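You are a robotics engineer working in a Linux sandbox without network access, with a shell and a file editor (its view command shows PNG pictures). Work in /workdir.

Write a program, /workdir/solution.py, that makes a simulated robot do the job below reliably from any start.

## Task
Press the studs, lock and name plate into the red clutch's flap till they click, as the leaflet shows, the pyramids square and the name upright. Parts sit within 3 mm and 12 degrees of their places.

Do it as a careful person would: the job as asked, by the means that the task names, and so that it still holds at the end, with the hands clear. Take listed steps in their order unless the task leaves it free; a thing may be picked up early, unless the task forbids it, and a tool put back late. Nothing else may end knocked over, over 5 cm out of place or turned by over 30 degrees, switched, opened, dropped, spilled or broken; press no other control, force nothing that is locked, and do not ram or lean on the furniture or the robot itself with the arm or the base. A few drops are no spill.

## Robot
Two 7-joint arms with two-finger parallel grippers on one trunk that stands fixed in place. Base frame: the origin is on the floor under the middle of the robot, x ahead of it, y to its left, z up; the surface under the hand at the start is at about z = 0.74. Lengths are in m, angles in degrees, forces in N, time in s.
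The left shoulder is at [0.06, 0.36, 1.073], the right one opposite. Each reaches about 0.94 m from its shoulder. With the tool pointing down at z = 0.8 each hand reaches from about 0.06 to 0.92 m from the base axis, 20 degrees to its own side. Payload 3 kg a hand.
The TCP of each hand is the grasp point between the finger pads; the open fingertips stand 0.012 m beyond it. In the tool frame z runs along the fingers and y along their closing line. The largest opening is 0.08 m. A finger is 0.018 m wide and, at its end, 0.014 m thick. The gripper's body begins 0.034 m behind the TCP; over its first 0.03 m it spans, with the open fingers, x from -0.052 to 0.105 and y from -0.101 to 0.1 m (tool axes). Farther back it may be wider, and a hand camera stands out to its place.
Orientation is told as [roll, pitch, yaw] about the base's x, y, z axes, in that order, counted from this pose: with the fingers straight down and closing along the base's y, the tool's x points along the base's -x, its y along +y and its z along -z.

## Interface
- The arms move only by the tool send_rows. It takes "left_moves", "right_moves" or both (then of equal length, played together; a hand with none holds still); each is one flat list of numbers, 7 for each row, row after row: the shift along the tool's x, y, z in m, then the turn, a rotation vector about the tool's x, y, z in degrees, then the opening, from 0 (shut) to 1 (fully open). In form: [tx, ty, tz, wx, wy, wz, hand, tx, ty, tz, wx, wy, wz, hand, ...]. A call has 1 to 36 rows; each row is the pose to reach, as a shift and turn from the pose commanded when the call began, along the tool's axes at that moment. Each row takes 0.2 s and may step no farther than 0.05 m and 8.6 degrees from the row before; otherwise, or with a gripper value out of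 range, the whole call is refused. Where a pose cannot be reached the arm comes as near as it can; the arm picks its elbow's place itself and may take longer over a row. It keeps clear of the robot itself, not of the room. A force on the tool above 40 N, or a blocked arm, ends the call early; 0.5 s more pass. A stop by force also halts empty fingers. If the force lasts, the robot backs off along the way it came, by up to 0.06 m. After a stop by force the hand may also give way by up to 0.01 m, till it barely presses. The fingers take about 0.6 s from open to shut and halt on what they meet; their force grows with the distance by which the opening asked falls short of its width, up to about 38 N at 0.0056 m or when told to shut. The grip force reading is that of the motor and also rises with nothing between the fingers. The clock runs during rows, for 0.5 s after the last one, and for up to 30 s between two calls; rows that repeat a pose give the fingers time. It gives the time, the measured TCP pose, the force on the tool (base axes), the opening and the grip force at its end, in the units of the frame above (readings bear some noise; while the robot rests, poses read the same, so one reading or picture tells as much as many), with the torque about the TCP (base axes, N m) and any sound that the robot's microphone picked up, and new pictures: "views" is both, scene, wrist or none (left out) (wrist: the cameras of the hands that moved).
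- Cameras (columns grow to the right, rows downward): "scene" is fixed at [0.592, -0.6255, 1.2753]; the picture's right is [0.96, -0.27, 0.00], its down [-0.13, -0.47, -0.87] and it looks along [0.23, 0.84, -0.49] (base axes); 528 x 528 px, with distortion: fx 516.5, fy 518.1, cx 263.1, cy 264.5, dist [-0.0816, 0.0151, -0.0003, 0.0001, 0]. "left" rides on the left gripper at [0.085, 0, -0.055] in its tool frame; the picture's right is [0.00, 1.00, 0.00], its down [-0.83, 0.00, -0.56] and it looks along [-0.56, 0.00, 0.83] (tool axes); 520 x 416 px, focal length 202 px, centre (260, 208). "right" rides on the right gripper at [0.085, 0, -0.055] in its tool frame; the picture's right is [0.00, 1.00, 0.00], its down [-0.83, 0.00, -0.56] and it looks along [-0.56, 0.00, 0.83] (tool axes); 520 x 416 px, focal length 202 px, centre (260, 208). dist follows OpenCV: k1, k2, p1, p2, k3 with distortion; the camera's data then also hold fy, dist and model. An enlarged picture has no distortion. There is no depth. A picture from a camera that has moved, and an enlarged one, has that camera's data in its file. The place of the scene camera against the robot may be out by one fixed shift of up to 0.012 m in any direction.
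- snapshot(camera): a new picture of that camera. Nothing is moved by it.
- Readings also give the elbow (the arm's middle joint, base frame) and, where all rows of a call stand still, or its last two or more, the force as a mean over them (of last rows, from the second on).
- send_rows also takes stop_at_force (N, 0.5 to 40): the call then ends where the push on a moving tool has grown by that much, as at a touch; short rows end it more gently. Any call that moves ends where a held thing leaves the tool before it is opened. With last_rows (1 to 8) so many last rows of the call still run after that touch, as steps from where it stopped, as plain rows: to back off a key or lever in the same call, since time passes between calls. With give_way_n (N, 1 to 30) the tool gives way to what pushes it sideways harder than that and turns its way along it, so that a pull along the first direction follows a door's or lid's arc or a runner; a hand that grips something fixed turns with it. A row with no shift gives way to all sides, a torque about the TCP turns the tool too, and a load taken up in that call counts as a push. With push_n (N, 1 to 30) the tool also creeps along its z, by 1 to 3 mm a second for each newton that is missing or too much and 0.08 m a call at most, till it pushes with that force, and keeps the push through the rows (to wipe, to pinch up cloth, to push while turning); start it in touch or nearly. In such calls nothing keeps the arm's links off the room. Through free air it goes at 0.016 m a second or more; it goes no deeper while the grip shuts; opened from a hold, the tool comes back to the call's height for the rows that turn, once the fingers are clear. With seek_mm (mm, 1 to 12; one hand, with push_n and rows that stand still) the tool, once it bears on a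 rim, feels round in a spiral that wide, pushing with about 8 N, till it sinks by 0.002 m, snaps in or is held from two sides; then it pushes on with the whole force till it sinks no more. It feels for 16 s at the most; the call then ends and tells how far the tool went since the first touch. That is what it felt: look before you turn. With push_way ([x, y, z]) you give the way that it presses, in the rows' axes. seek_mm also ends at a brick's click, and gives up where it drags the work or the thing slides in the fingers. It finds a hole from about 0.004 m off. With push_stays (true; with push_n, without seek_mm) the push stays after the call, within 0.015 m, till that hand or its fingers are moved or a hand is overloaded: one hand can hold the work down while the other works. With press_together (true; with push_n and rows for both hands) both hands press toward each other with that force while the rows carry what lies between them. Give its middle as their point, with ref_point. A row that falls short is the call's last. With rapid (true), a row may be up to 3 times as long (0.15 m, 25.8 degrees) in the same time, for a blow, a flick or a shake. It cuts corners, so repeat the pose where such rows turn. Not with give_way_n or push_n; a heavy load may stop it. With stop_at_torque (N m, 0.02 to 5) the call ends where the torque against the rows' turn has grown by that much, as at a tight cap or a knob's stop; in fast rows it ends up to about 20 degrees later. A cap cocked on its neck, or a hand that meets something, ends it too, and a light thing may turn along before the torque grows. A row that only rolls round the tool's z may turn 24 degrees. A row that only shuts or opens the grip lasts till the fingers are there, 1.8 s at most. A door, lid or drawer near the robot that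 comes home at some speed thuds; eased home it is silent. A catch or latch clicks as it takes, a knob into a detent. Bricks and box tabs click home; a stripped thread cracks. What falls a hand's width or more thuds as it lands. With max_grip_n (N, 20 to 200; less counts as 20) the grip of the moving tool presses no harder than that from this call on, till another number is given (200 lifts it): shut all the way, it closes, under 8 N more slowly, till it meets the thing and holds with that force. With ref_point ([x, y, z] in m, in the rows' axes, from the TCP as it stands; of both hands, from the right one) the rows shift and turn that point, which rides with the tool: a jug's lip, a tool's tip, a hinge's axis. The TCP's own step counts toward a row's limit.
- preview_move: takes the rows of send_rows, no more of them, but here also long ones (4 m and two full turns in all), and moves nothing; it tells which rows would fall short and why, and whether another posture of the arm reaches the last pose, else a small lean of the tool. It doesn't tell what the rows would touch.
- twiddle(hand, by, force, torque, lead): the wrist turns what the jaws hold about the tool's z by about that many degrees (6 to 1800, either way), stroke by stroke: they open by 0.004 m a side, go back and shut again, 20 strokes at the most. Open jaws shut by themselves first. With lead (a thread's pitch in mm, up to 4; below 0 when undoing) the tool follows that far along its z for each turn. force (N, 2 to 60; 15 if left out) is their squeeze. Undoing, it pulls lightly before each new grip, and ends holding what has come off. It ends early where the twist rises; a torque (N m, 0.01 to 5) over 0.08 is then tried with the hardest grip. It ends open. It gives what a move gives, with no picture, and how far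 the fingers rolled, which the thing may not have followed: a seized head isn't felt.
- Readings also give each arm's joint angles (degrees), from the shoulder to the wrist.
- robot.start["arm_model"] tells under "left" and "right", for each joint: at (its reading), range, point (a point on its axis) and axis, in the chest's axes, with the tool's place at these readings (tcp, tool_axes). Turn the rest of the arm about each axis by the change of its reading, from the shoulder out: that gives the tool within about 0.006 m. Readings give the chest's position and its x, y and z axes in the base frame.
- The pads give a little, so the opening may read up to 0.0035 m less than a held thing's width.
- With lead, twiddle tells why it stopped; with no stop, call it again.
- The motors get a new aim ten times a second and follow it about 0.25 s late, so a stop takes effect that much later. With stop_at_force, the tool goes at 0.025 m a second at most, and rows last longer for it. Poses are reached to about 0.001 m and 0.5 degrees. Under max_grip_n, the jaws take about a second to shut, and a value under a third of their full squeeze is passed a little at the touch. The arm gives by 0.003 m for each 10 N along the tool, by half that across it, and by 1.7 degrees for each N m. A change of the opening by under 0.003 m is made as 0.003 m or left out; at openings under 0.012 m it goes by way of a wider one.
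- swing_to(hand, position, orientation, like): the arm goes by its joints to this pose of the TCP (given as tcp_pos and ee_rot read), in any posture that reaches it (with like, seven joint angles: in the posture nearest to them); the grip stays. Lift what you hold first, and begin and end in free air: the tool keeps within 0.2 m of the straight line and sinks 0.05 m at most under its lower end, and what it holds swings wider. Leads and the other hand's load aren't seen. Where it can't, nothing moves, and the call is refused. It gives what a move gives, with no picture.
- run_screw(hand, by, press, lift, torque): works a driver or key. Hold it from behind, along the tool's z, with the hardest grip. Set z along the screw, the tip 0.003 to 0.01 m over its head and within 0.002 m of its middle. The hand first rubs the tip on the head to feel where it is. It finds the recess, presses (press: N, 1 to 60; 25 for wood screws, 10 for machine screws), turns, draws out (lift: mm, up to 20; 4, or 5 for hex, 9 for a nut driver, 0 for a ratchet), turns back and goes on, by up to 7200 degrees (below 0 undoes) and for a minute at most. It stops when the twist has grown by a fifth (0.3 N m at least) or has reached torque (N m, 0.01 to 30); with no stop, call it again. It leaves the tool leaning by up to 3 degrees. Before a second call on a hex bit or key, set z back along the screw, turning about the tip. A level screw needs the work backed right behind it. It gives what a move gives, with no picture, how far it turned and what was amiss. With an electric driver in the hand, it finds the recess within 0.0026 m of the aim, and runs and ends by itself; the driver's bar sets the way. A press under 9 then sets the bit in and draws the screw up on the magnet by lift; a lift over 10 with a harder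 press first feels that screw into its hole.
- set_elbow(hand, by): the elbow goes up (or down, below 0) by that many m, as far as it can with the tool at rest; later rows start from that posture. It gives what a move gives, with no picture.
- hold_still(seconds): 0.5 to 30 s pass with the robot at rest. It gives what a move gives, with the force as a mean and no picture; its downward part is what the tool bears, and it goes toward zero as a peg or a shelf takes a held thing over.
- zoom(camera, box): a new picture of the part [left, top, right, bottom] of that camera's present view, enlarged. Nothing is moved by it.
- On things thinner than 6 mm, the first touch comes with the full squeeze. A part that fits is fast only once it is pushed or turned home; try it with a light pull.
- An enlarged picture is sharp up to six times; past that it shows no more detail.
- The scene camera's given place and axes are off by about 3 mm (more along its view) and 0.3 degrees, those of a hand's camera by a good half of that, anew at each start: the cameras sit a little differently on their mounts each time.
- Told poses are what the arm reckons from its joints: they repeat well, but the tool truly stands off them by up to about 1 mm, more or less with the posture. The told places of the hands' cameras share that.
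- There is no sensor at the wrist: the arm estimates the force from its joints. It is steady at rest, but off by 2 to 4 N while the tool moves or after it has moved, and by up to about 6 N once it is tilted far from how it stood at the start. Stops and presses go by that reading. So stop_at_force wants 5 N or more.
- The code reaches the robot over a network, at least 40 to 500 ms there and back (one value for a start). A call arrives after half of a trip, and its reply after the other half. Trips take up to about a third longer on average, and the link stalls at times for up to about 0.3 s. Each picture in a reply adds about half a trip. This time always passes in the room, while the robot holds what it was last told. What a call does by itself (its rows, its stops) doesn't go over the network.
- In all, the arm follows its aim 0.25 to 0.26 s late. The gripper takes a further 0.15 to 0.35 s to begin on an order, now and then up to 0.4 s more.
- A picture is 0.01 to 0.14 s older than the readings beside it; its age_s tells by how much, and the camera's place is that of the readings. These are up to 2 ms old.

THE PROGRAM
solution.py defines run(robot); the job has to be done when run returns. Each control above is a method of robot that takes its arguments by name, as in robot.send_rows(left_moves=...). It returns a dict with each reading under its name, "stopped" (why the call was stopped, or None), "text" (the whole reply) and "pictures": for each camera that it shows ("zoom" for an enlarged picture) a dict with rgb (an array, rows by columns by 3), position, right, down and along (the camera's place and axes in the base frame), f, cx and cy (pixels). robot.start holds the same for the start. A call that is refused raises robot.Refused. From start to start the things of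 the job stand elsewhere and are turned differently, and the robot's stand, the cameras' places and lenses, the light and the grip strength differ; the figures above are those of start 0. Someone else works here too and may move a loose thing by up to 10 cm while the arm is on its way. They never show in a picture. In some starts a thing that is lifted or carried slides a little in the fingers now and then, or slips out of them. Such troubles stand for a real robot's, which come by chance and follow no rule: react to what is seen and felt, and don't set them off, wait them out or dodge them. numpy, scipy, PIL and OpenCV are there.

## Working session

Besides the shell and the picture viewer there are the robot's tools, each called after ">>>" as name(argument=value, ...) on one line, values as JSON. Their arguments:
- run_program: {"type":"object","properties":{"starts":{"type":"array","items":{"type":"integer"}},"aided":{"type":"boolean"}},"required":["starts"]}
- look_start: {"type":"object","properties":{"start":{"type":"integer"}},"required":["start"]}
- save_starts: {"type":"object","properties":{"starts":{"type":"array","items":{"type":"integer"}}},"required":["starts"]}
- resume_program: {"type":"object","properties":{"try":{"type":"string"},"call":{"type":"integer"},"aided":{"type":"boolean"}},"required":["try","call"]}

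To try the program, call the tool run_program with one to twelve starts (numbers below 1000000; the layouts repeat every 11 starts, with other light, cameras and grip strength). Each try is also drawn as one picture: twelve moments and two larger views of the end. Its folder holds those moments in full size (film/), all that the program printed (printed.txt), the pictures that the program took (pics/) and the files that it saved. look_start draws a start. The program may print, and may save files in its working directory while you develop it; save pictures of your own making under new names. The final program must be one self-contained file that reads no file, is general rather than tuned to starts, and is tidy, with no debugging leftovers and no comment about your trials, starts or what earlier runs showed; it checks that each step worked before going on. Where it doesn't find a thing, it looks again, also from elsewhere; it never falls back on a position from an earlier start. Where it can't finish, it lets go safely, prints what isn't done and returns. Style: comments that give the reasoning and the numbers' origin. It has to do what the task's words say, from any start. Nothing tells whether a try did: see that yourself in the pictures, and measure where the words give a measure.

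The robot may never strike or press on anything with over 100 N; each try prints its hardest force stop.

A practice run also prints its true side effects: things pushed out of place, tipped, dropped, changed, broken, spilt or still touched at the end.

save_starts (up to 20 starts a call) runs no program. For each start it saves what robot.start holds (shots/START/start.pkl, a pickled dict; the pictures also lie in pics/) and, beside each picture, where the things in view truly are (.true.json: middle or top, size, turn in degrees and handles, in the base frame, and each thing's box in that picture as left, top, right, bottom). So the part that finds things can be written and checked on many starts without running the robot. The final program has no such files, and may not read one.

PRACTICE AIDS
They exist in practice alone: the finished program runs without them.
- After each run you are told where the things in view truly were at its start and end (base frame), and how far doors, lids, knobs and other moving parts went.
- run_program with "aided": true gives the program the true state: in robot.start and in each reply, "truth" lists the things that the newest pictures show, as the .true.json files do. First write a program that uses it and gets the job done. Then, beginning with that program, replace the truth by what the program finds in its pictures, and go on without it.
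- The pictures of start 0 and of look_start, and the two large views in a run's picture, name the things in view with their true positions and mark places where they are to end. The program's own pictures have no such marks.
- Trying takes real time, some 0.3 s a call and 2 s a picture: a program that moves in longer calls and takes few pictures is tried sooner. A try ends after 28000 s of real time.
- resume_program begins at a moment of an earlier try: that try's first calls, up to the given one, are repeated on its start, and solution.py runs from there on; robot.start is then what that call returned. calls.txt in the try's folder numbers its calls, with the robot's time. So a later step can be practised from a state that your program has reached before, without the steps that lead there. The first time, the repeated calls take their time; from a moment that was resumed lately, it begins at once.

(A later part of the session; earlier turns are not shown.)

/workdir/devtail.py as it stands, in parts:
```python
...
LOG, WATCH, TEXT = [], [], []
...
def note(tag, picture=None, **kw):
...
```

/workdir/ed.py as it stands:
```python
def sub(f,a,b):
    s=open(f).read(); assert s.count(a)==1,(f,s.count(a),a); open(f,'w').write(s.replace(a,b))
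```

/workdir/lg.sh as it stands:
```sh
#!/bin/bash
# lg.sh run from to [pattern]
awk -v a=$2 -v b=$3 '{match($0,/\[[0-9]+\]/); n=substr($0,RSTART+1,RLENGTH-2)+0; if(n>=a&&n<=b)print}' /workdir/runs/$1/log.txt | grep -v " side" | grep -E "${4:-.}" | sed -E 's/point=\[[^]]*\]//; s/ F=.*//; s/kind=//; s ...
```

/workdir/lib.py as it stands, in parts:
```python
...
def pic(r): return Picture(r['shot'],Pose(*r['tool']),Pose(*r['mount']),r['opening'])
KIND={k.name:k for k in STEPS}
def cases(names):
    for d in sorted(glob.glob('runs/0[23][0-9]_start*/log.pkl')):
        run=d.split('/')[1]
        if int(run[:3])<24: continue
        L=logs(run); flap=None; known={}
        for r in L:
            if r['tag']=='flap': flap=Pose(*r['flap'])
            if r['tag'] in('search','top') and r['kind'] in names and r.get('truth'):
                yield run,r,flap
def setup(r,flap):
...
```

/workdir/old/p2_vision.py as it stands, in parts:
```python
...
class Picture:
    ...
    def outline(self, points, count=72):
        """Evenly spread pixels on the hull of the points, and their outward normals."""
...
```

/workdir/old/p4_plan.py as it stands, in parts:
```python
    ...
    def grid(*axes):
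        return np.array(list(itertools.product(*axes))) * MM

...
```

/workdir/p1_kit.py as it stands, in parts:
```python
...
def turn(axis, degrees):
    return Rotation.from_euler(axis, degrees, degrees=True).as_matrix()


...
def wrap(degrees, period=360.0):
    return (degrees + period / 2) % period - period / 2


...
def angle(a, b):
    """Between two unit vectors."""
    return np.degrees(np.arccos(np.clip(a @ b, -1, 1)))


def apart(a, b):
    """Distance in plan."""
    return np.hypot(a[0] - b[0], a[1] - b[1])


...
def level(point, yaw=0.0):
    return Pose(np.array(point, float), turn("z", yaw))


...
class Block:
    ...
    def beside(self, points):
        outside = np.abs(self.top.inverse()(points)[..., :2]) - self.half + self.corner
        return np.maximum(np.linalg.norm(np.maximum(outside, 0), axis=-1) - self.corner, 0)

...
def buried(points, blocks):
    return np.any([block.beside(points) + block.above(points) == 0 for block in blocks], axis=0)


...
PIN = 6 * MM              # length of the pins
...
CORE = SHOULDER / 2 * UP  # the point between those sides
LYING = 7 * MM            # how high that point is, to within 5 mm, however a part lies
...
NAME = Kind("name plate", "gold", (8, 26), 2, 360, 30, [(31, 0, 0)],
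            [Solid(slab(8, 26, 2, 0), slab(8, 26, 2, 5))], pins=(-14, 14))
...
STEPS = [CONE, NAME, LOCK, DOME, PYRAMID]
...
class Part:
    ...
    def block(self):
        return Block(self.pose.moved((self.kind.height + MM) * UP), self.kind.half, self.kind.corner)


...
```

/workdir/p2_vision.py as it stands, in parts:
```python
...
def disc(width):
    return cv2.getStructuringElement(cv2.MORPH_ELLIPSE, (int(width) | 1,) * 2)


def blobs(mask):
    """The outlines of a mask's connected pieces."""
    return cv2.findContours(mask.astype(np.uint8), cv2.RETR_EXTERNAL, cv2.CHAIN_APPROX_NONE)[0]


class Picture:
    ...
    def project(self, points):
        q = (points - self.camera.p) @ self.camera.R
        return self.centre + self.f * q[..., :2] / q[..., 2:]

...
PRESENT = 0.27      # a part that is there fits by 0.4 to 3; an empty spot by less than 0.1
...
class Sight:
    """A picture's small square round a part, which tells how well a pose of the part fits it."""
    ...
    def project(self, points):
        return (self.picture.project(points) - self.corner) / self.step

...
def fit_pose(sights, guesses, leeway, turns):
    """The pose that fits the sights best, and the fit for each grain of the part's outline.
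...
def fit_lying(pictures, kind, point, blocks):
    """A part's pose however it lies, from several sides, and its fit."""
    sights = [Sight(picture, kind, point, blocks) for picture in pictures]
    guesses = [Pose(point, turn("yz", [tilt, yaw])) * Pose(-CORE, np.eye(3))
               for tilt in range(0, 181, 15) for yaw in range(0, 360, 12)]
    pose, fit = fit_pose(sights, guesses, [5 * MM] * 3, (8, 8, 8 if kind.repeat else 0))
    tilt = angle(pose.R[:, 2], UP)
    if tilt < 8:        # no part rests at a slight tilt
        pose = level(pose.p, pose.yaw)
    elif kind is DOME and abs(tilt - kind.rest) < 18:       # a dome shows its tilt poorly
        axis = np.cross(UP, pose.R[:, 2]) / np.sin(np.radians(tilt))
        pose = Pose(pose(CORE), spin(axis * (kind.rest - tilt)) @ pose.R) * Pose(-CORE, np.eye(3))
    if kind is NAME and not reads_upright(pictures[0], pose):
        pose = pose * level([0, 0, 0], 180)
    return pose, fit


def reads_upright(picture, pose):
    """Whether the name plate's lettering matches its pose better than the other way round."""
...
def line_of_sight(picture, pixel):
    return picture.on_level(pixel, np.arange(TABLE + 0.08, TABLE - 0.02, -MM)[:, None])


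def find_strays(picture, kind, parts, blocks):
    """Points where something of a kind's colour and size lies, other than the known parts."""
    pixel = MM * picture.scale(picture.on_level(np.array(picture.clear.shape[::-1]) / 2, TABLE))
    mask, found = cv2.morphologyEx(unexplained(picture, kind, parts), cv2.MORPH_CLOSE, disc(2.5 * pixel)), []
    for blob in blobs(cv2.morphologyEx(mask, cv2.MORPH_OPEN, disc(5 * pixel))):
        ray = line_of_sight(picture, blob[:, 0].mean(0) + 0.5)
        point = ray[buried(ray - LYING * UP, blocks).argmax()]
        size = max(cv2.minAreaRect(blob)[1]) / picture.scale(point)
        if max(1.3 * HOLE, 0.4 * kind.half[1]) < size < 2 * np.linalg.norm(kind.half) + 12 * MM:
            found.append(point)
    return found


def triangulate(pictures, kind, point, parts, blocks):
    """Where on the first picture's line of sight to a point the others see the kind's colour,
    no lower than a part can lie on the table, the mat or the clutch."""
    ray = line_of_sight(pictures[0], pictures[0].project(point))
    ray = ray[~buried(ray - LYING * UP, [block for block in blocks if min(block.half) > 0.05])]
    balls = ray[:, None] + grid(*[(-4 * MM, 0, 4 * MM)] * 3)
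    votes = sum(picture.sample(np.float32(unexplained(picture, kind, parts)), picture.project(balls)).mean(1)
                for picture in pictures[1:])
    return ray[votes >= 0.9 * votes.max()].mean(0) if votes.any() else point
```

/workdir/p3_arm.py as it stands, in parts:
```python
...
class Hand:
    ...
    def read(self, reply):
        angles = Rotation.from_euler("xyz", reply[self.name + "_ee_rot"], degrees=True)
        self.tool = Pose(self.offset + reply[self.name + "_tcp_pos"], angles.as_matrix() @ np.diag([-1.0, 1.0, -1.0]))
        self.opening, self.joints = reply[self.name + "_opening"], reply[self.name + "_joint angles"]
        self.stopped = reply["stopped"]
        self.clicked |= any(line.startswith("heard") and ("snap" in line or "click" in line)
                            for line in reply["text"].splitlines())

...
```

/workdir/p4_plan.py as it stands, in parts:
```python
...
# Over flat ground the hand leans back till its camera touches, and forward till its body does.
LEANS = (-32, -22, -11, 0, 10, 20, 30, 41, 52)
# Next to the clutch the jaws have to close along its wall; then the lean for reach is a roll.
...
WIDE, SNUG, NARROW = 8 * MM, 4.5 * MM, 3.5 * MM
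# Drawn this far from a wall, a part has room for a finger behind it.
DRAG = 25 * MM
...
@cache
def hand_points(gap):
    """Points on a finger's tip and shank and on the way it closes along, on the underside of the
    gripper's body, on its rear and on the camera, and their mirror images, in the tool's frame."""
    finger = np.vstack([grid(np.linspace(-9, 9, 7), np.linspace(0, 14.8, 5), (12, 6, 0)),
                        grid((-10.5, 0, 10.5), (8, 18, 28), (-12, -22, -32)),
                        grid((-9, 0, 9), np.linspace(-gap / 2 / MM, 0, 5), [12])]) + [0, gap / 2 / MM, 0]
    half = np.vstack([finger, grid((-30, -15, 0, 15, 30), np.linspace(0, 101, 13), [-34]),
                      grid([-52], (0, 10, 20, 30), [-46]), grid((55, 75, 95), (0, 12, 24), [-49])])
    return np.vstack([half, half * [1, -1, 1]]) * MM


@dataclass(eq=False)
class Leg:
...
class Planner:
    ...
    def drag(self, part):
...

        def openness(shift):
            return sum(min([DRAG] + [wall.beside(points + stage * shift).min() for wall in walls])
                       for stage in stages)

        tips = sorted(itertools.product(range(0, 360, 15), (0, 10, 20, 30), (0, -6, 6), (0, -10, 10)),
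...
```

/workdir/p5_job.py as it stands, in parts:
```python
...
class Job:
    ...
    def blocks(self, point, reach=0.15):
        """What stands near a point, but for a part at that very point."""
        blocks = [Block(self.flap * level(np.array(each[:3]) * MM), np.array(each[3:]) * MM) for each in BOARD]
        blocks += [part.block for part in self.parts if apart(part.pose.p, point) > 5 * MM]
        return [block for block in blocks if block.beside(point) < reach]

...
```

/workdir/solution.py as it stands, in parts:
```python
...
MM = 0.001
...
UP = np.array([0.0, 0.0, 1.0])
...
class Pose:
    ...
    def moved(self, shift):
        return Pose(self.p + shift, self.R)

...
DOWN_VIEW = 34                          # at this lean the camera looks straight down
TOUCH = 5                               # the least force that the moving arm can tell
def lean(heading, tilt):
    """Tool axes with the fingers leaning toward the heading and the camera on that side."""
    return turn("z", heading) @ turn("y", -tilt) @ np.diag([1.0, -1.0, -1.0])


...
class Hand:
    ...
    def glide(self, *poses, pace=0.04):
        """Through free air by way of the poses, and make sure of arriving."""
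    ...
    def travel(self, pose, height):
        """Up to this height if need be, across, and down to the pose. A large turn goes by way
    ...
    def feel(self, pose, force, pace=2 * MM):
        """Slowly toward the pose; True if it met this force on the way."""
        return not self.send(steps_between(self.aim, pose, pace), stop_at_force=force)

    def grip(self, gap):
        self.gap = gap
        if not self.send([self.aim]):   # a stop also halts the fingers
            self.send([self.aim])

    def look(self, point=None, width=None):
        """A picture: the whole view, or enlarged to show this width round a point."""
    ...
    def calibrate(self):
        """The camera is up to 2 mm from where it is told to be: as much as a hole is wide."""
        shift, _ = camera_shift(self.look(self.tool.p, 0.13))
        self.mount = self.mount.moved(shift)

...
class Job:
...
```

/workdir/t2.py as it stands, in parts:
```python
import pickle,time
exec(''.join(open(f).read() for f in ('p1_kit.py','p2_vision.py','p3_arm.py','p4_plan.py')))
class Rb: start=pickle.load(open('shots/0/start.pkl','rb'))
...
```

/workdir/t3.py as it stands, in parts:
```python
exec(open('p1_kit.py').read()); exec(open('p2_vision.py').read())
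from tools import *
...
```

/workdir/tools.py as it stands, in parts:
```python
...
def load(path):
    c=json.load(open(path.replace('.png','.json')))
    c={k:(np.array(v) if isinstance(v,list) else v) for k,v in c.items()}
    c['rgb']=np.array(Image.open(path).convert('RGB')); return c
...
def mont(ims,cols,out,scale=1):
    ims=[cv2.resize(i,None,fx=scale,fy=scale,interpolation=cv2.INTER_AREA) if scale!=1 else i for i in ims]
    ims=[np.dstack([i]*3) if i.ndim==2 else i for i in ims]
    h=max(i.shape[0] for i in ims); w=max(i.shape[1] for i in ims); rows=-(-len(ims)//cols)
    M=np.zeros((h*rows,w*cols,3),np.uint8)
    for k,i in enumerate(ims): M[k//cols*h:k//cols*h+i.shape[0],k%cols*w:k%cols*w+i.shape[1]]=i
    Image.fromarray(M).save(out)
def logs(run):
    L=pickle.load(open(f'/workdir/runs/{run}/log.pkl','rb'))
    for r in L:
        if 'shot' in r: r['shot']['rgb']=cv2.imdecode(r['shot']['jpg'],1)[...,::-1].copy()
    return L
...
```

```bash
cd /workdir; W=300 ./lg.sh 035_start1009 30 200; grep -iE "^\s+\[" runs/035_start1009/log.txt | cut -c1-400 | tail; grep -E "LEG|met some|gripped|laid" runs/033_start1007/log.txt | grep -B3 -A3 "met some" | cut -c1-220
```

```text
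[31] 197.0 rails count=12
[34] 202.5 rails count=12
[36] 204.4 search turn lock points=[[ 899.8 -157.4 758. ]]
[38] 205.5 top turn lock points=[[ 900. -157.4 758. ]]
[44] 210.5 lying turn lock part=[ 903.2 -156.7 765.2]/-175.9 tilt=126.13 fit=2.08 TRUE-part=[-0.7 -1. -0.9] yaw -86.0 tilt 127
[44] 210.5 LEG turn lock hand=right out=193.62 grip=[-7.5 -0.3 2. ] off=32.0 play=8.0 tilt=52.0 give=0 to=None cost=7.84
[46] 230.4 take turn lock part=[ 902.2 -158. 765.2]/-176.2 was=[ 903.2 -156.7 765.2]/-175.9 fit=2.52 TRUE-part=[ 0.2 0.3 -0.9] yaw -86.0 tilt 127
[47] 232.8 down at=[-0.3 0.8 4.2] stopped=False lean=-30.7 toe=[ 910.7 -157.3 768.3] f=[-2.0, -0.7, 7.1] tq=[0. 4.8 0.7] q=[22.1, 75.9, -14.3, 52.2, 6.5, 23.6, 16.6]
[47] 232.8 trouble what=the fingers met something on the way to the turn lock
[51] 243.9 flap flap=[794.4 22.7 790.9]/0.3 holes=10 TRUE-flap=[ 0.6 -0.7 -0.9] yaw -90.0
[54] 250.1 search turn lock points=[[ 777.5 -220.2 761. ] [ 853.6 -66.1 771. ] [ 900.2 -156.8 758. ]]
[56] 251.2 top turn lock points=[[ 899.9 -157.6 758. ]]
[62] 256.3 lying turn lock part=[ 903. -157. 764.7]/-175.9 tilt=126.25 fit=2.1 TRUE-part=[-0.6 -0.8 -0.4] yaw -86.0 tilt 127
[62] 256.3 LEG turn lock hand=right out=13.64 grip=[-7.2 -0.5 4.5] off=52.0 play=8.0 tilt=-32.0 give=0 to=None cost=7.91
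[64] 272.0 take turn lock part=[ 902.7 -157.8 764.7]/-176.4 was=[ 903. -157. 764.7]/-175.9 fit=2.62 TRUE-part=[-0.3 0. -0.4] yaw -86.0 tilt 127
[65] 274.5 down at=[ 0.3 -0.5 7.7] stopped=True lean=51.8 toe=[ 899. -158.3 761. ] f=[-1.8, 1.5, 3.4] tq=[-4.8 2. 2.6] q=[24.1, 77.3, -25.7, 58.2, -41.0, -3.2, -108.1]
[65] 274.5 trouble what=the fingers met something on the way to the turn lock
[69] 282.4 flap flap=[794. 23.1 790.9]/0.3 holes=10 TRUE-flap=[ 1. -1.1 -0.9] yaw -90.0
[72] 288.8 search turn lock points=[[ 776.7 -212.7 760. ] [ 776.9 -175.2 760. ] [ 900.1 -157.6 758. ]]
[74] 289.8 top turn lock points=[[ 899.8 -157.6 758. ]]
[80] 296.2 lying turn lock part=[ 903. -156.9 764.6]/-176.3 tilt=125.86 fit=2.17 TRUE-part=[-0.6 -0.8 -0.4] yaw -86.0 tilt 127
[83] 314.7 drag at=[0.7 0.1 2.3] shift=[23.5 -8.6 0. ] hand=right off=30.0
[85] 317.4 dragged at=[24.5 -5.4 7.3] stopped=False
[91] 175.3 gripped kind=name plate part=[800.   -5.  757.5]/-0.9 opening=4.0 width=17.2 TRUE-part=[ 1.6 -1.   3.8] yaw -92.0 tilt 101
[95] 183.8 laid at=[ 0.6  0.4 -0.3] stopped=True
[108] 201.5 LEG kind=name plate hand=left out=89.91 grip=[ 5.4 -0.5  8.4] off=52.0 play=8.0 tilt=-32.0 give=0 to=None cost=10.24
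[111] 223.5 trouble what=the fingers met something on the way to the name plate
[124] 239.9 LEG kind=name plate hand=left out=84.91 grip=[5.9 0.3 8.4] off=52.0 play=8.0 tilt=-32.0 give=0 to=None cost=9.85
[127] 261.5 trouble what=the fingers met something on the way to the name plate
[155] 310.5 LEG kind=name plate hand=left out=84.62 grip=[-5.6 -0.   7.5] off=41.0 play=8.0 tilt=-6.0 give=0 to=None cost=3.05
[160] 333.6 gripped kind=name plate part=[602.5 119.6 749.9]/-118.5 opening=51.2 width=52.2 TRUE-part=[-0.7  0.  -1.9] yaw -28.0 tilt 90
[163] 341.1 laid at=[ 0.5 -0.   1.4] stopped=True
```

```bash
cd /workdir && cat > exp12.py <<'E'


def work(self):
    L, R = self.hands
    for h in self.hands:
        h.travel(Pose(np.array([0.6, h.side * 0.25, 1.02]), lean(0, DOWN_VIEW)), 1.0)
        h.calibrate()
    out = []
    # the left hand stands upright; the right one looks at it from its right
    for heading in (0, 90, -30):
        for gap in (0.06, 0.02):
            L.gap = gap
            L.travel(Pose(np.array([0.55, 0.17, 0.95]), lean(heading, 0)), 0.95)
            L.grip(gap)
            Rr = lean(-90, -45)
            R.travel(Pose(np.array([0.55, -0.13, 0.99]), Rr), 0.99)
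            p = R.look(L.tool([0.01, 0, -0.05]), 0.3)
            note("hand", p, other=L.tool, gap=gap)
    # touch the table at extreme leans
    R.travel(Pose(np.array([0.55, -0.35, 1.0]), lean(0, 20)), 1.0)
    for gap in (0.06, 0.02):
        L.gap = gap
        for tilt in (0, 30, 41, 46, 52, 0, -22, -27, -32):
            Rl = lean(45, tilt)
            low = (np.array([[-9, 0, 12], [9, 0, 12]]) * MM @ Rl[2]).min()
            down = Pose(np.array([0.55, 0.1, 0.74 - low]), Rl)
            L.travel(down.moved(25 * MM * UP), 0.8)
            L.feel(down.moved(-4 * MM * UP), TOUCH)
            note("table", gap=gap * 1000, tilt=tilt, toe=(L.tool.p[2] + low - 0.74) * 1000, stopped=bool(L.stopped), tq=L.tool.R.T @ WATCH[0].last["left_torque"] * 10, f=WATCH[0].last["left_contact_force"])
            L.glide(L.aim.moved(20 * MM * UP))


Job.work = work
E
cat p[1-9]_*.py devtail.py exp12.py > solution.py; python3 -m py_compile solution.py
```

```text
(no output)
```

>>> run_program(starts=[0], aided=true)

```text
start 0: the program ran to its end; ended at 202 s after 83 calls; force stops 0; side effects: none; picture: runs/036_start0/film.png
truly, at the start (base frame, m): pyramid stud middle [0.771, 0.426, 0.767], turned -90.0 degrees; pyramid stud middle [0.771, 0.38, 0.767], turned -90.0 degrees; pyramid stud middle [0.771, 0.334, 0.767], turned -90.0 degrees; pyramid stud middle [0.771, 0.288, 0.767], turned -90.0 degrees; dome stud middle [0.771, -0.044, 0.767], turned -90.0 degrees; dome stud middle [0.771, -0.09, 0.767], turned -90.0 degrees; dome stud middle [0.771, -0.136, 0.767], turned -90.0 degrees; dome stud middle [0.771, -0.182, 0.767], turned -90.0 degrees; cone stud middle [0.851, 0.393, 0.768], turned -90.0 degrees; cone stud middle [0.851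, 0.347, 0.768], turned -90.0 degrees; cone stud middle [0.851, 0.301, 0.768], turned -90.0 degrees; turn lock middle [0.851, -0.067, 0.77], turned -90.0 degrees; name plate middle [0.851, -0.153, 0.764], turned -90.0 degrees; box clutch middle [0.786, 0.122, 0.771], turned -90.0 degrees; clutch board middle [0.826, 0.122, 0.752], turned -90.0 degrees
truly, at the end (base frame, m): pyramid stud middle [0.771, 0.426, 0.767], turned -90.0 degrees; pyramid stud middle [0.771, 0.38, 0.767], turned -90.0 degrees; pyramid stud middle [0.771, 0.334, 0.767], turned -90.0 degrees; pyramid stud middle [0.771, 0.288, 0.767], turned -90.0 degrees; dome stud middle [0.771, -0.044, 0.767], turned -90.0 degrees; dome stud middle [0.771, -0.09, 0.767], turned -90.0 degrees; dome stud middle [0.771, -0.136, 0.767], turned -90.0 degrees; dome stud middle [0.771, -0.182, 0.767], turned -90.0 degrees; cone stud middle [0.851, 0.393, 0.768], turned -90.0 degrees; cone stud middle [0.851, 0.347, 0.768], turned -90.0 degrees; cone stud middle [0.851, 0.301, 0.768], turned -90.0 degrees; turn lock middle [0.851, -0.067, 0.77], turned -90.0 degrees; name plate middle [0.851, -0.153, 0.764], turned -90.0 degrees; box clutch middle [0.786, 0.122, 0.771], turned -90.0 degrees; clutch board middle [0.826, 0.122, 0.752], turned -90.0 degrees
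Not done: 3 x cone stud, 1 x name plate, 1 x turn lock, 4 x dome stud, 4 x pyramid stud.
```

```bash
cd /workdir && grep table runs/036_start0/log.txt | cut -c1-150; cat > t23.py <<'E'
exec(open('lib.py').read())
ims=[]
for r in logs('036_start0'):
    if r['tag']!='hand': continue
    p=pic(r); T=Pose(*r['other']); im=cv2.resize((255*(r['shot']['rgb']/255.)**.7).astype(np.uint8),None,fx=1.4,fy=1.4)
    for u,v in p.project(T(hand_points(r['gap'])))*1.4: cv2.circle(im,(int(u),int(v)),1,(0,255,0),-1)
    ims.append(im)
mont(ims,2,'v/m.png')
E
python3 t23.py
```

```text
[31] 64.7 table gap=60.0 tilt=0 toe=0.8 stopped=True tq=[ 0.2 -0.8 -1.9] f=[-0.3, -0.4, 0.4]
[34] 73.0 table gap=60.0 tilt=30 toe=0.41 stopped=True tq=[ 1.8 -1.3  1.4] f=[-0.2, -0.5, 2.0]
[37] 80.8 table gap=60.0 tilt=41 toe=0.34 stopped=True tq=[ 2.4 -3.5  0.4] f=[-0.5, 0.0, 1.8]
[40] 88.5 table gap=60.0 tilt=46 toe=0.29 stopped=True tq=[ 3.2 -1.5  1.6] f=[0.2, -1.5, 1.5]
[43] 96.1 table gap=60.0 tilt=52 toe=0.12 stopped=True tq=[ 3.6 -3.4  2.9] f=[0.0, -1.1, 2.4]
[46] 105.3 table gap=60.0 tilt=0 toe=0.9 stopped=True tq=[ 1.   1.3 -2.2] f=[-0.2, -1.0, 1.5]
[49] 113.5 table gap=60.0 tilt=-22 toe=0.6 stopped=True tq=[ 0.7 -1.9 -2.6] f=[0.1, -0.3, 0.1]
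[52] 121.2 table gap=60.0 tilt=-27 toe=0.42 stopped=True tq=[-1.8  2.  -3. ] f=[-1.0, -1.0, 0.6]
[55] 128.9 table gap=60.0 tilt=-32 toe=0.55 stopped=True tq=[-2.6  1.8 -0.8] f=[-1.0, -0.3, 0.6]
[58] 137.0 table gap=20.0 tilt=0 toe=0.8 stopped=True tq=[ 0.1 -0.4 -1.2] f=[0.1, -0.4, 1.1]
[61] 145.3 table gap=20.0 tilt=30 toe=0.41 stopped=True tq=[ 3.  -2.5 -0.4] f=[0.2, -0.3, 1.3]
[64] 152.9 table gap=20.0 tilt=41 toe=0.24 stopped=True tq=[ 1.6 -1.7  0.3] f=[-0.2, 0.2, 0.9]
[67] 160.6 table gap=20.0 tilt=46 toe=0.29 stopped=True tq=[ 2.9 -3.8  0.7] f=[0.1, -0.6, 1.3]
[70] 168.2 table gap=20.0 tilt=52 toe=0.12 stopped=True tq=[ 0.  -7.   1.8] f=[0.5, -0.4, 3.2]
[73] 177.6 table gap=20.0 tilt=0 toe=0.8 stopped=True tq=[ 2.1 -2.  -2.5] f=[1.0, 0.2, 0.0]
[76] 185.5 table gap=20.0 tilt=-22 toe=0.6 stopped=True tq=[-3.8  1.6 -3.5] f=[-2.2, -0.1, 0.6]
[79] 193.2 table gap=20.0 tilt=-27 toe=0.52 stopped=True tq=[-4.1  0.6 -2.3] f=[-1.7, -0.3, 0.6]
[82] 200.6 table gap=20.0 tilt=-32 toe=0.75 stopped=True tq=[-0.4  0.4 -1.7] f=[-1.0, -1.0, 0.9]
```

View /workdir/v/m.png

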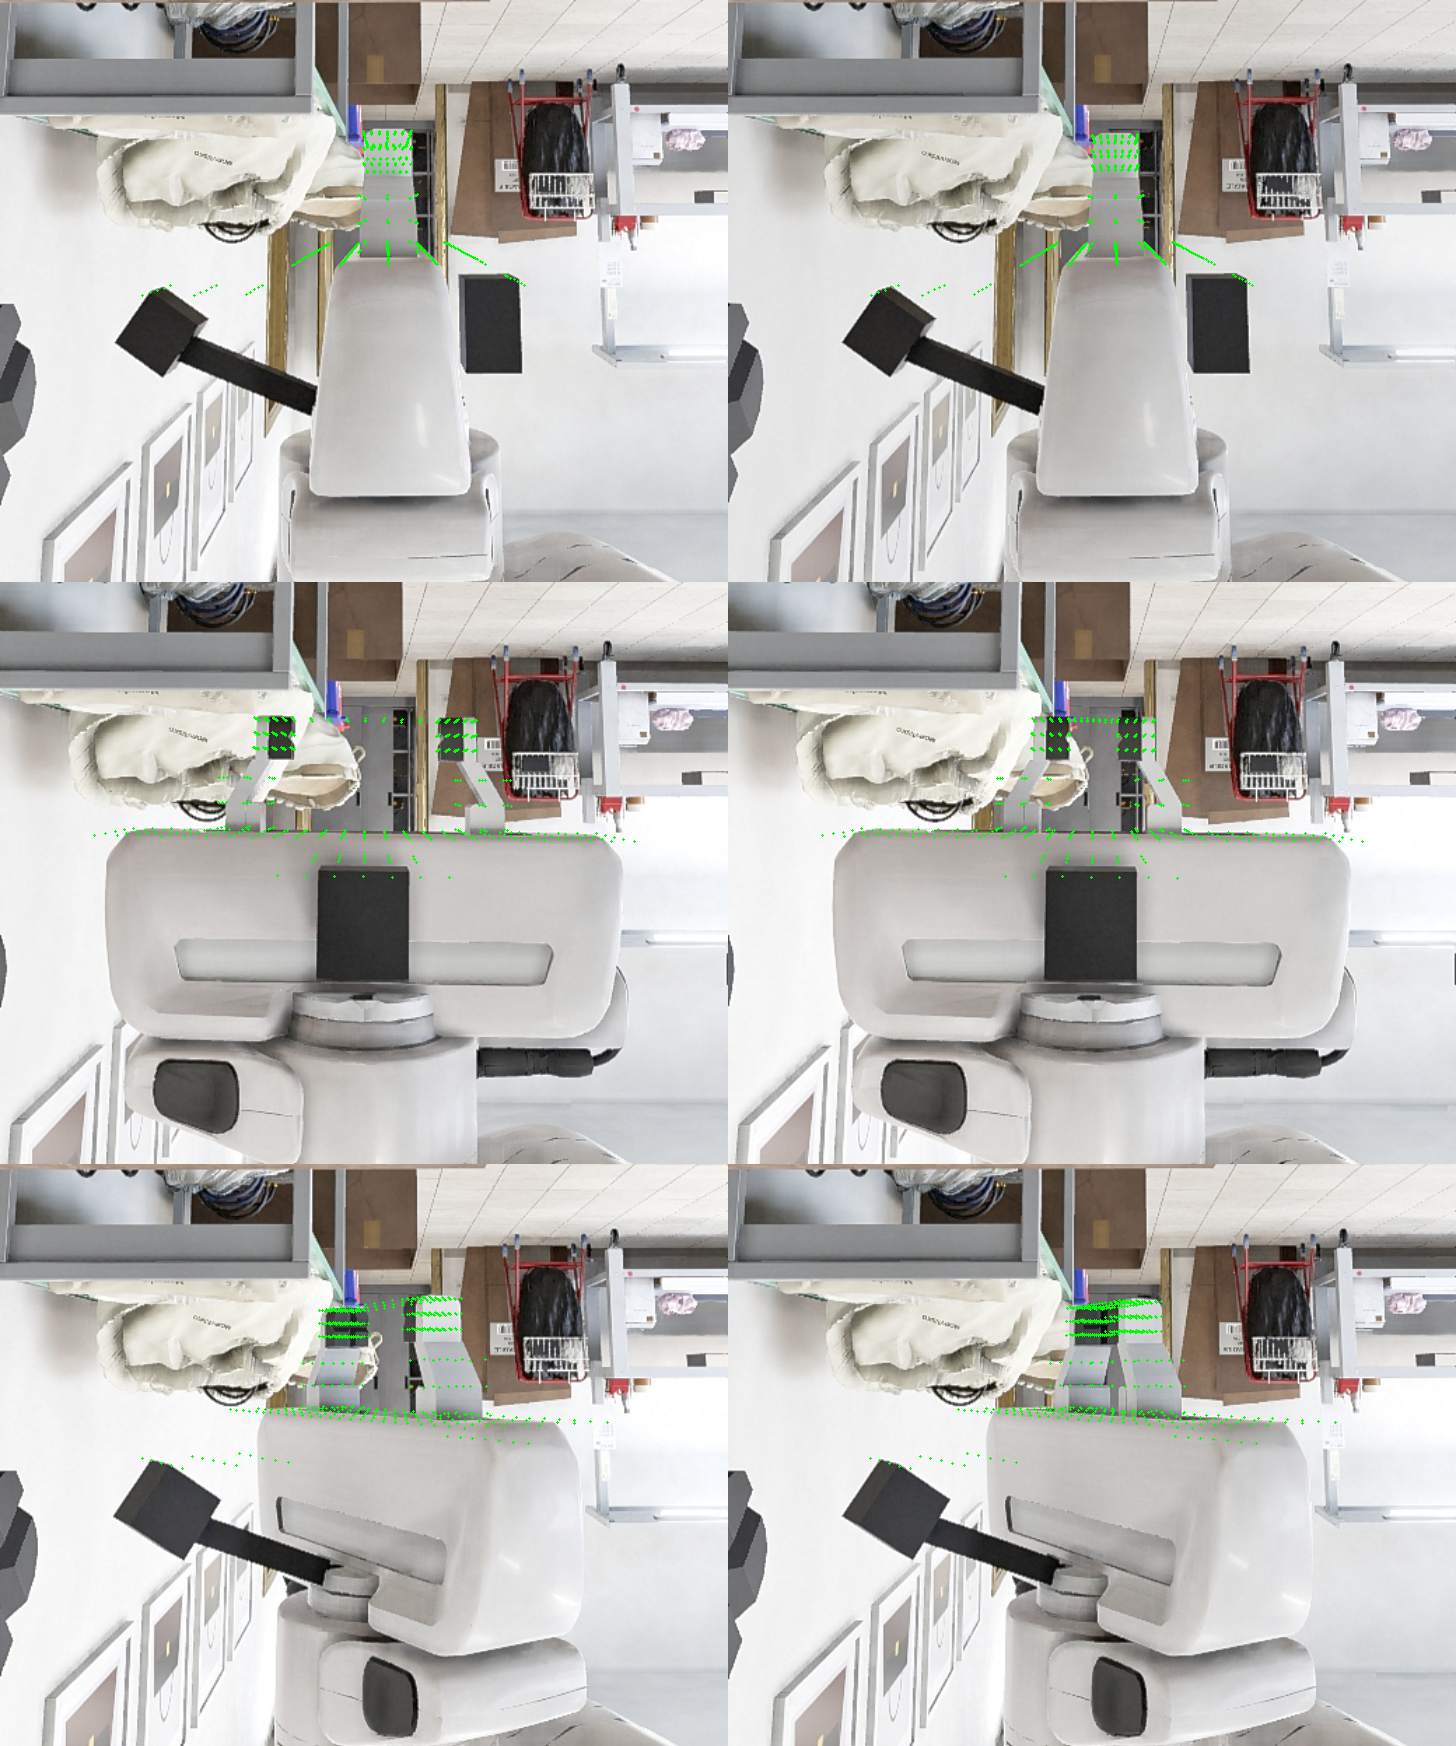

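```bash
cd /workdir && W=400 ./lg.sh 033_start1007 100 165; sed -n '/^10[89] /,/^112 /p;/^12[5-8] /p' runs/033_start1007/q.txt | cut -d'|' -f1
```

```text
[100] 193.5 search name plate points=[[585.2 123. 746. ]]
[102] 194.8 top name plate points=[[586. 122.8 746. ]]
[108] 201.5 lying name plate part=[586.9 124.7 749.5]/63.2 tilt=90.17 fit=1.31 TRUE-part=[-1.1 -0.1 -1.5] yaw -27.0 tilt 90
[108] 201.5 LEG name plate hand=left out=89.91 grip=[ 5.4 -0.5 8.4] off=52.0 play=8.0 tilt=-32.0 give=0 to=None cost=10.24
[110] 220.4 take name plate part=[586.1 124.5 749.5]/63.2 was=[586.9 124.7 749.5]/63.2 fit=1.25 TRUE-part=[-0.3 0. -1.5] yaw -27.0 tilt 90
[111] 223.5 trouble what=the fingers met something on the way to the name plate
[114] 229.2 flap flap=[794.2 122.7 791.3]/-0.0 holes=12 TRUE-flap=[ 0.8 -0.7 -1.3] yaw -90.0
[116] 231.5 search name plate points=[[586.7 122.3 746. ]]
[118] 232.8 top name plate points=[[586. 122.7 746. ]]
[124] 239.9 lying name plate part=[586.6 124.8 748.9]/63.0 tilt=89.57 fit=1.52 TRUE-part=[-0.8 -0.2 -0.9] yaw -27.0 tilt 90
[124] 239.9 LEG name plate hand=left out=84.91 grip=[5.9 0.3 8.4] off=52.0 play=8.0 tilt=-32.0 give=0 to=None cost=9.85
[126] 258.6 take name plate part=[586.1 124.5 748.9]/63.1 was=[586.6 124.8 748.9]/63.0 fit=1.27 TRUE-part=[-0.3 0.1 -0.9] yaw -27.0 tilt 90
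[127] 261.5 trouble what=the fingers met something on the way to the name plate
[129] 266.0 flap flap=[794.2 122.6 790.9]/-0.0 holes=12 TRUE-flap=[ 0.8 -0.6 -0.9] yaw -90.0
[131] 268.3 search name plate points=[[587.7 121.7 746. ]]
[133] 269.6 top name plate points=[[585.9 122.9 746. ]]
[139] 276.0 lying name plate part=[586.7 124.8 748.9]/-117.5 tilt=89.86 fit=1.46 TRUE-part=[-1. -0.2 -0.9] yaw -27.0 tilt 90
[142] 295.5 drag at=[-0.2 -0.2 -1. ] shift=[23.5 -8.6 0. ] hand=left off=0.0
[144] 298.4 dragged at=[23.9 -8. -0. ] stopped=False
[147] 302.6 search name plate points=[[602.9 116.7 746. ]]
[149] 303.9 top name plate points=[[602.3 117.4 746. ]]
[155] 310.5 lying name plate part=[603.2 119.2 749.9]/-118.5 tilt=89.5 fit=1.43 TRUE-part=[-0.4 -0.7 -1.9] yaw -28.0 tilt 90
[155] 310.5 LEG name plate hand=left out=84.62 grip=[-5.6 -0. 7.5] off=41.0 play=8.0 tilt=-6.0 give=0 to=None cost=3.05
[157] 329.4 take name plate part=[602.5 119.6 749.9]/-118.5 was=[603.2 119.2 749.9]/-118.5 fit=1.38 TRUE-part=[ 0.3 -1. -1.9] yaw -28.0 tilt 90
[160] 333.6 gripped name plate part=[602.5 119.6 749.9]/-118.5 opening=51.2 width=52.2 TRUE-part=[-0.7 0. -1.9] yaw -28.0 tilt 90
[163] 341.1 laid at=[ 0.5 -0. 1.4] stopped=True
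109 send_rows [0.5841, 0.1166, 0.7831] [-0.1, 51.8, -114.9] [37.9, 41.8, -0.4, 107.0, -58.4, 63.8, -34.4] 
111 send_rows [0.5828, 0.1161, 0.7571] [5.0, 51.9, -111.2] [38.7, 44.6, -1.4, 106.8, -61.1, 61.0, -28.9] 
112 send_rows [0.7374, 0.1241, 0.8417] [0.4, 34.4, -179.9] [17.2, 40.7, -2.3, 102.5, -63.8, 7.9, -102.7] 
125 send_rows [0.5823, 0.1176, 0.7831] [-0.1, 52.1, -119.8] [32.0, 40.6, 6.0, 109.7, -66.3, 64.0, -33.0] 
127 send_rows [0.5814, 0.1179, 0.7588] [8.8, 52.1, -112.8] [33.1, 42.9, 4.4, 110.2, -70.8, 60.7, -24.4] 
128 send_rows [0.739, 0.1224, 0.8423] [0.3, 33.6, 179.9] [10.8, 41.1, 5.5, 101.4, -67.8, 11.7, -102.2] 
```

```bash
cd /workdir && mkdir -p old/ctx5 && cp p[1-9]_*.py old/ctx5/ && python3 - <<'E'
from ed import sub
# hand model
sub('p4_plan.py','''@cache
def hand_points(gap):
    """Points on a finger's tip and shank and on the way it closes along, on the underside of the
    gripper's body, on its rear and on the camera, and their mirror images, in the tool's frame."""
    finger = np.vstack([grid(np.linspace(-9, 9, 7), np.linspace(0, 14.8, 5), (12, 6, 0)),
                        grid((-10.5, 0, 10.5), (8, 18, 28), (-12, -22, -32)),
                        grid((-9, 0, 9), np.linspace(-gap / 2 / MM, 0, 5), [12])]) + [0, gap / 2 / MM, 0]
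    half = np.vstack([finger, grid((-30, -15, 0, 15, 30), np.linspace(0, 101, 13), [-34]),
                      grid([-52], (0, 10, 20, 30), [-46]), grid((55, 75, 95), (0, 12, 24), [-49])])
    return np.vstack([half, half * [1, -1, 1]]) * MM
''','''@cache
def hand_points(gap):
    """Points closer together than a rail is wide, in the tool's frame: on the fingers' tips and
    shanks, on the way that they close along, and on the hand's bulk."""
    finger = np.vstack([grid(np.linspace(-9, 9, 7), np.linspace(0, 14.8, 5), (12, 6, 0)),
                        grid((-10.5, 0, 10.5), (8, 18, 28), (-12, -22, -32)),
                        grid((-9, 0, 9), np.linspace(-gap / 2 / MM, 0, 5), [12])]) + [0, gap / 2 / MM, 0]
    bulk = [(x, y, z) for half, outline in BULK for y in np.linspace(0, half, half // 9 + 2)
            for a, b in zip(outline, outline[1:]) for x, z in np.linspace(a, b, int(apart(a, b) / 9) + 2)]
    half = np.unique(np.vstack([finger, bulk]), axis=0)
    return np.vstack([half, half * [1, -1, 1]]) * MM
''')
sub('p4_plan.py','''# Drawn this far from''','''# The gripper's body, the box on its rear and the camera, as one hand's camera shows the other
# hand: half width, and the outline's corners as (x, z) in the tool's frame, in mm.
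BULK = [(101, [(25, -80), (19, -34), (-19, -34), (-25, -80)]),
        (16, [(-30, -44), (-52, -44), (-52, -83)]), (16, [(72, -60), (90, -47), (109, -68)])]
# Drawn this far from''')
sub('p4_plan.py',"LEANS = (-32, -22, -11, 0, 10, 20, 30, 41, 52)","LEANS = (-32, -22, -11, 0, 10, 20, 30, 40, 50)")
sub('p4_plan.py','''        def openness(shift):
            return sum(min([DRAG] + [wall.beside(points + stage * shift).min() for wall in walls])
                       for stage in stages)
''','''        def openness(shift):    # where that is all the same, toward the robot
            return -shift[0] / 2 + sum(min([DRAG] + [wall.beside(points + stage * shift).min() for wall in walls])
                                       for stage in stages)
''')
# vision
sub('p2_vision.py','''    for blob in blobs(cv2.morphologyEx(mask, cv2.MORPH_OPEN, disc(5 * pixel))):
        ray = line_of''','''    least = 3 if kind is NAME else 5    # mm; the name plate may stand on its edge
    for blob in blobs(cv2.morphologyEx(mask, cv2.MORPH_OPEN, disc(least * pixel))):
        ray = line_of''')
sub('p2_vision.py','''    ray = line_of_sight(pictures[0], pictures[0].project(point))
    ray = ray[~buried(ray - LYING * UP, [block for block in blocks if min(block.half) > 0.05])]
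    balls''','''    ray = line_of_sight(pictures[0], pictures[0].project(point))
    lowest = buried(ray - LYING * UP, [block for block in blocks if min(block.half) > 0.05]).argmax()
    balls''')
sub('p2_vision.py','''    return ray[votes >= 0.9 * votes.max()].mean(0) if votes.any() else point
''','''    return ray[min(lowest, int(np.flatnonzero(votes >= 0.9 * votes.max()).mean()))] if votes.any() else point
''')
sub('p2_vision.py','''    sights = [Sight(picture, kind, point, blocks) for picture in pictures]
    guesses = [Pose(point, turn("yz", [tilt, yaw])) * Pose(-CORE, np.eye(3))
               for tilt in range(0, 181, 15) for yaw in range(0, 360, 12)]
    pose, fit = fit_pose(sights, guesses, [5 * MM] * 3, (8, 8, 8 if kind.repeat else 0))
    tilt''','''    for _ in range(3):      # a pose at the edge of the leeway may only be on the way to the true one
        sights = [Sight(picture, kind, point, blocks) for picture in pictures]
        guesses = [Pose(point, turn("yz", [tilt, yaw])) * Pose(-CORE, np.eye(3))
                   for tilt in range(0, 181, 15) for yaw in range(0, 360, 12)]
        pose, fit = fit_pose(sights, guesses, [5 * MM] * 3, (8, 8, 8 if kind.repeat else 0))
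        if np.abs(pose(CORE) - point).max() < 4.5 * MM or fit < PRESENT:
            break
        point = pose(CORE)
    tilt''')
sub('p2_vision.py','''    if kind is NAME and not reads_upright(pictures[0], pose):
        pose = pose * level([0, 0, 0], 180)
    return pose, fit
''','''    facing = max(pictures, key=lambda picture: -picture.camera.R[:, 2] @ pose.R[:, 2] * 0 + (picture.camera.p - pose.p) @ pose.R[:, 2] / np.linalg.norm(picture.camera.p - pose.p))
    if kind is NAME and not reads_upright(facing, pose):
        pose = pose * level([0, 0, 0], 180)
    return pose, fit
''')
E
cat > t21.py <<'E'
exec(open('lib.py').read())
from multiprocessing import Pool
def gap_of(pose,kind,blocks):
    points=pose(kind.points)
    return min(np.where(b.beside(points)==0,points[:,2]-b.top.p[2],1).min() for b in blocks)
def one(job_):
    run,i=job_
    L=[r for r in logs(run) if 'shot' in r]; r=L[i]
    kind=KIND[r['kind']]
    P=[pic(x) for x in L[i-4:i]]; flap=Pose(*[x for x in L[:i] if x['tag']=='flap'][-1]['flap'])
    H=[x for x in pickle.load(open(f'runs/{run}/log.pkl','rb')) if x['tag']=='heights'][0]; flap.p[2]=H['felt'].mean()/1000
    _,job,stray=setup(L[i-4],flap)
    T=[t for t in r['truth'] if t['name']==kind.name]
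    if not T: return None
    t=min(T,key=lambda t:apart(t['centre'],r['part'][0]))
    job.parts=[p for p in job.parts if apart(p.pose.p,t['centre'])>.008]
    point=min(L[i-4]['points']/1000,key=lambda q:apart(q,r['part'][0]))
    t0=time.time()
    point=triangulate(P,kind,point,job.parts,job.blocks(point))
    pose,fit=fit_lying(P,kind,point,job.blocks(point,.08))
    mid=[0,0,(kind.height-PIN)/2]
    return dict(kind=kind.name,run=run,call=r['call'],ttilt=t['tilt'],otilt=r['tilt'],tilt=angle(pose.R[:,2],UP),e=(np.array(t['centre'])-pose(mid))*1000,oe=(np.array(t['centre'])-Pose(*r['part'])(mid))*1000,
       fit=fit,ofit=r['fit'],gap=gap_of(pose,kind,job.blocks(pose.p))*1000,start=(point-pose(CORE))*1000,t=time.time()-t0,z=t['centre'][2],yaw=wrap(pose.yaw-90-t['yaw']),pose=(pose.p,pose.R))
if __name__=='__main__':
    J=[]
    for d in sorted(glob.glob(sys.argv[1])):
        run=d.split('/')[1]; L=[r for r in pickle.load(open(d,'rb')) if 'shot' in r]; last=None
        for i,r in enumerate(L):
            if r['tag']!='lying' or not r.get('truth') or r['fit']<.27 or (len(sys.argv)>2 and r['kind'][:4] not in sys.argv[2]): continue
            if last is not None and np.linalg.norm(last-r['part'][0])<.0015: continue
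            last=r['part'][0]; J.append((run,i))
    print(len(J),flush=True)
    R=[x for x in Pool(2).map(one,J,1) if x]; pickle.dump(R,open('t21.pkl','wb'))
    for k in STEPS:
        X=[x for x in R if x['kind']==k.name]
        if not X: continue
        f=lambda g: np.percentile([abs(g(x)) for x in X],[50,90,100])
        print(k.name,len(X),'tilt',f(lambda x:x['tilt']-x['ttilt']),'old',f(lambda x:x['otilt']-x['ttilt']),'ez',f(lambda x:x['e'][2]),'old',f(lambda x:x['oe'][2]),'settled',f(lambda x:x['e'][2]+x['gap']*(abs(x['gap'])<3)),'t',f(lambda x:x['t']))
        for x in X:
            if abs(x['tilt']-x['ttilt'])>12 or np.linalg.norm(x['e'])>2.5: print('   ',x['run'],x['call'],'tilt',x['ttilt'],round(x['otilt']),round(x['tilt']),'e',x['e'],x['oe'],'gap',round(x['gap'],1),'start',x['start'],'fit',round(x['fit'],2),round(x['ofit'],2))
E
sed -i "s/glob.glob('runs\/0\[23\]\[0-9\]_start/glob.glob('runs\/0[2-9][0-9]_start/" lib.py
OMP_NUM_THREADS=1 timeout 570 python3 t21.py 'runs/0[23][0-9]_start*/log.pkl' turn 2>&1 | tail -30
```

```text
Traceback (most recent call last):
  File "/workdir/t21.py", line 29, in <module>
    if r['tag']!='lying' or not r.get('truth') or r['fit']<.27 or (len(sys.argv)>2 and r['kind'][:4] not in sys.argv[2]): continue
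                                                  ~^^^^^^^
KeyError: 'fit'
```

```bash
cd /workdir && sed -i "s/r\['fit'\]<.27 or (len/r.get('fit',0)<.27 or (len/" t21.py && OMP_NUM_THREADS=1 timeout 570 python3 t21.py 'runs/0[3][0-9]_start*/log.pkl' turn 2>&1 | tail -30
```

```text
11
turn lock 11 tilt [1.  2.  3.8] old [1.3 9.  9.1] ez [0.6 0.8 1.7] old [0.9 6.3 7.7] settled [0.6 0.8 0.8] t [14.9 26.4 29.7]
```

```bash
cd /workdir && OMP_NUM_THREADS=1 timeout 575 python3 t21.py 'runs/03[0-9]_start*/log.pkl' name,cone,pyra,dome 2>&1 | tail -50
```

```text
147
```

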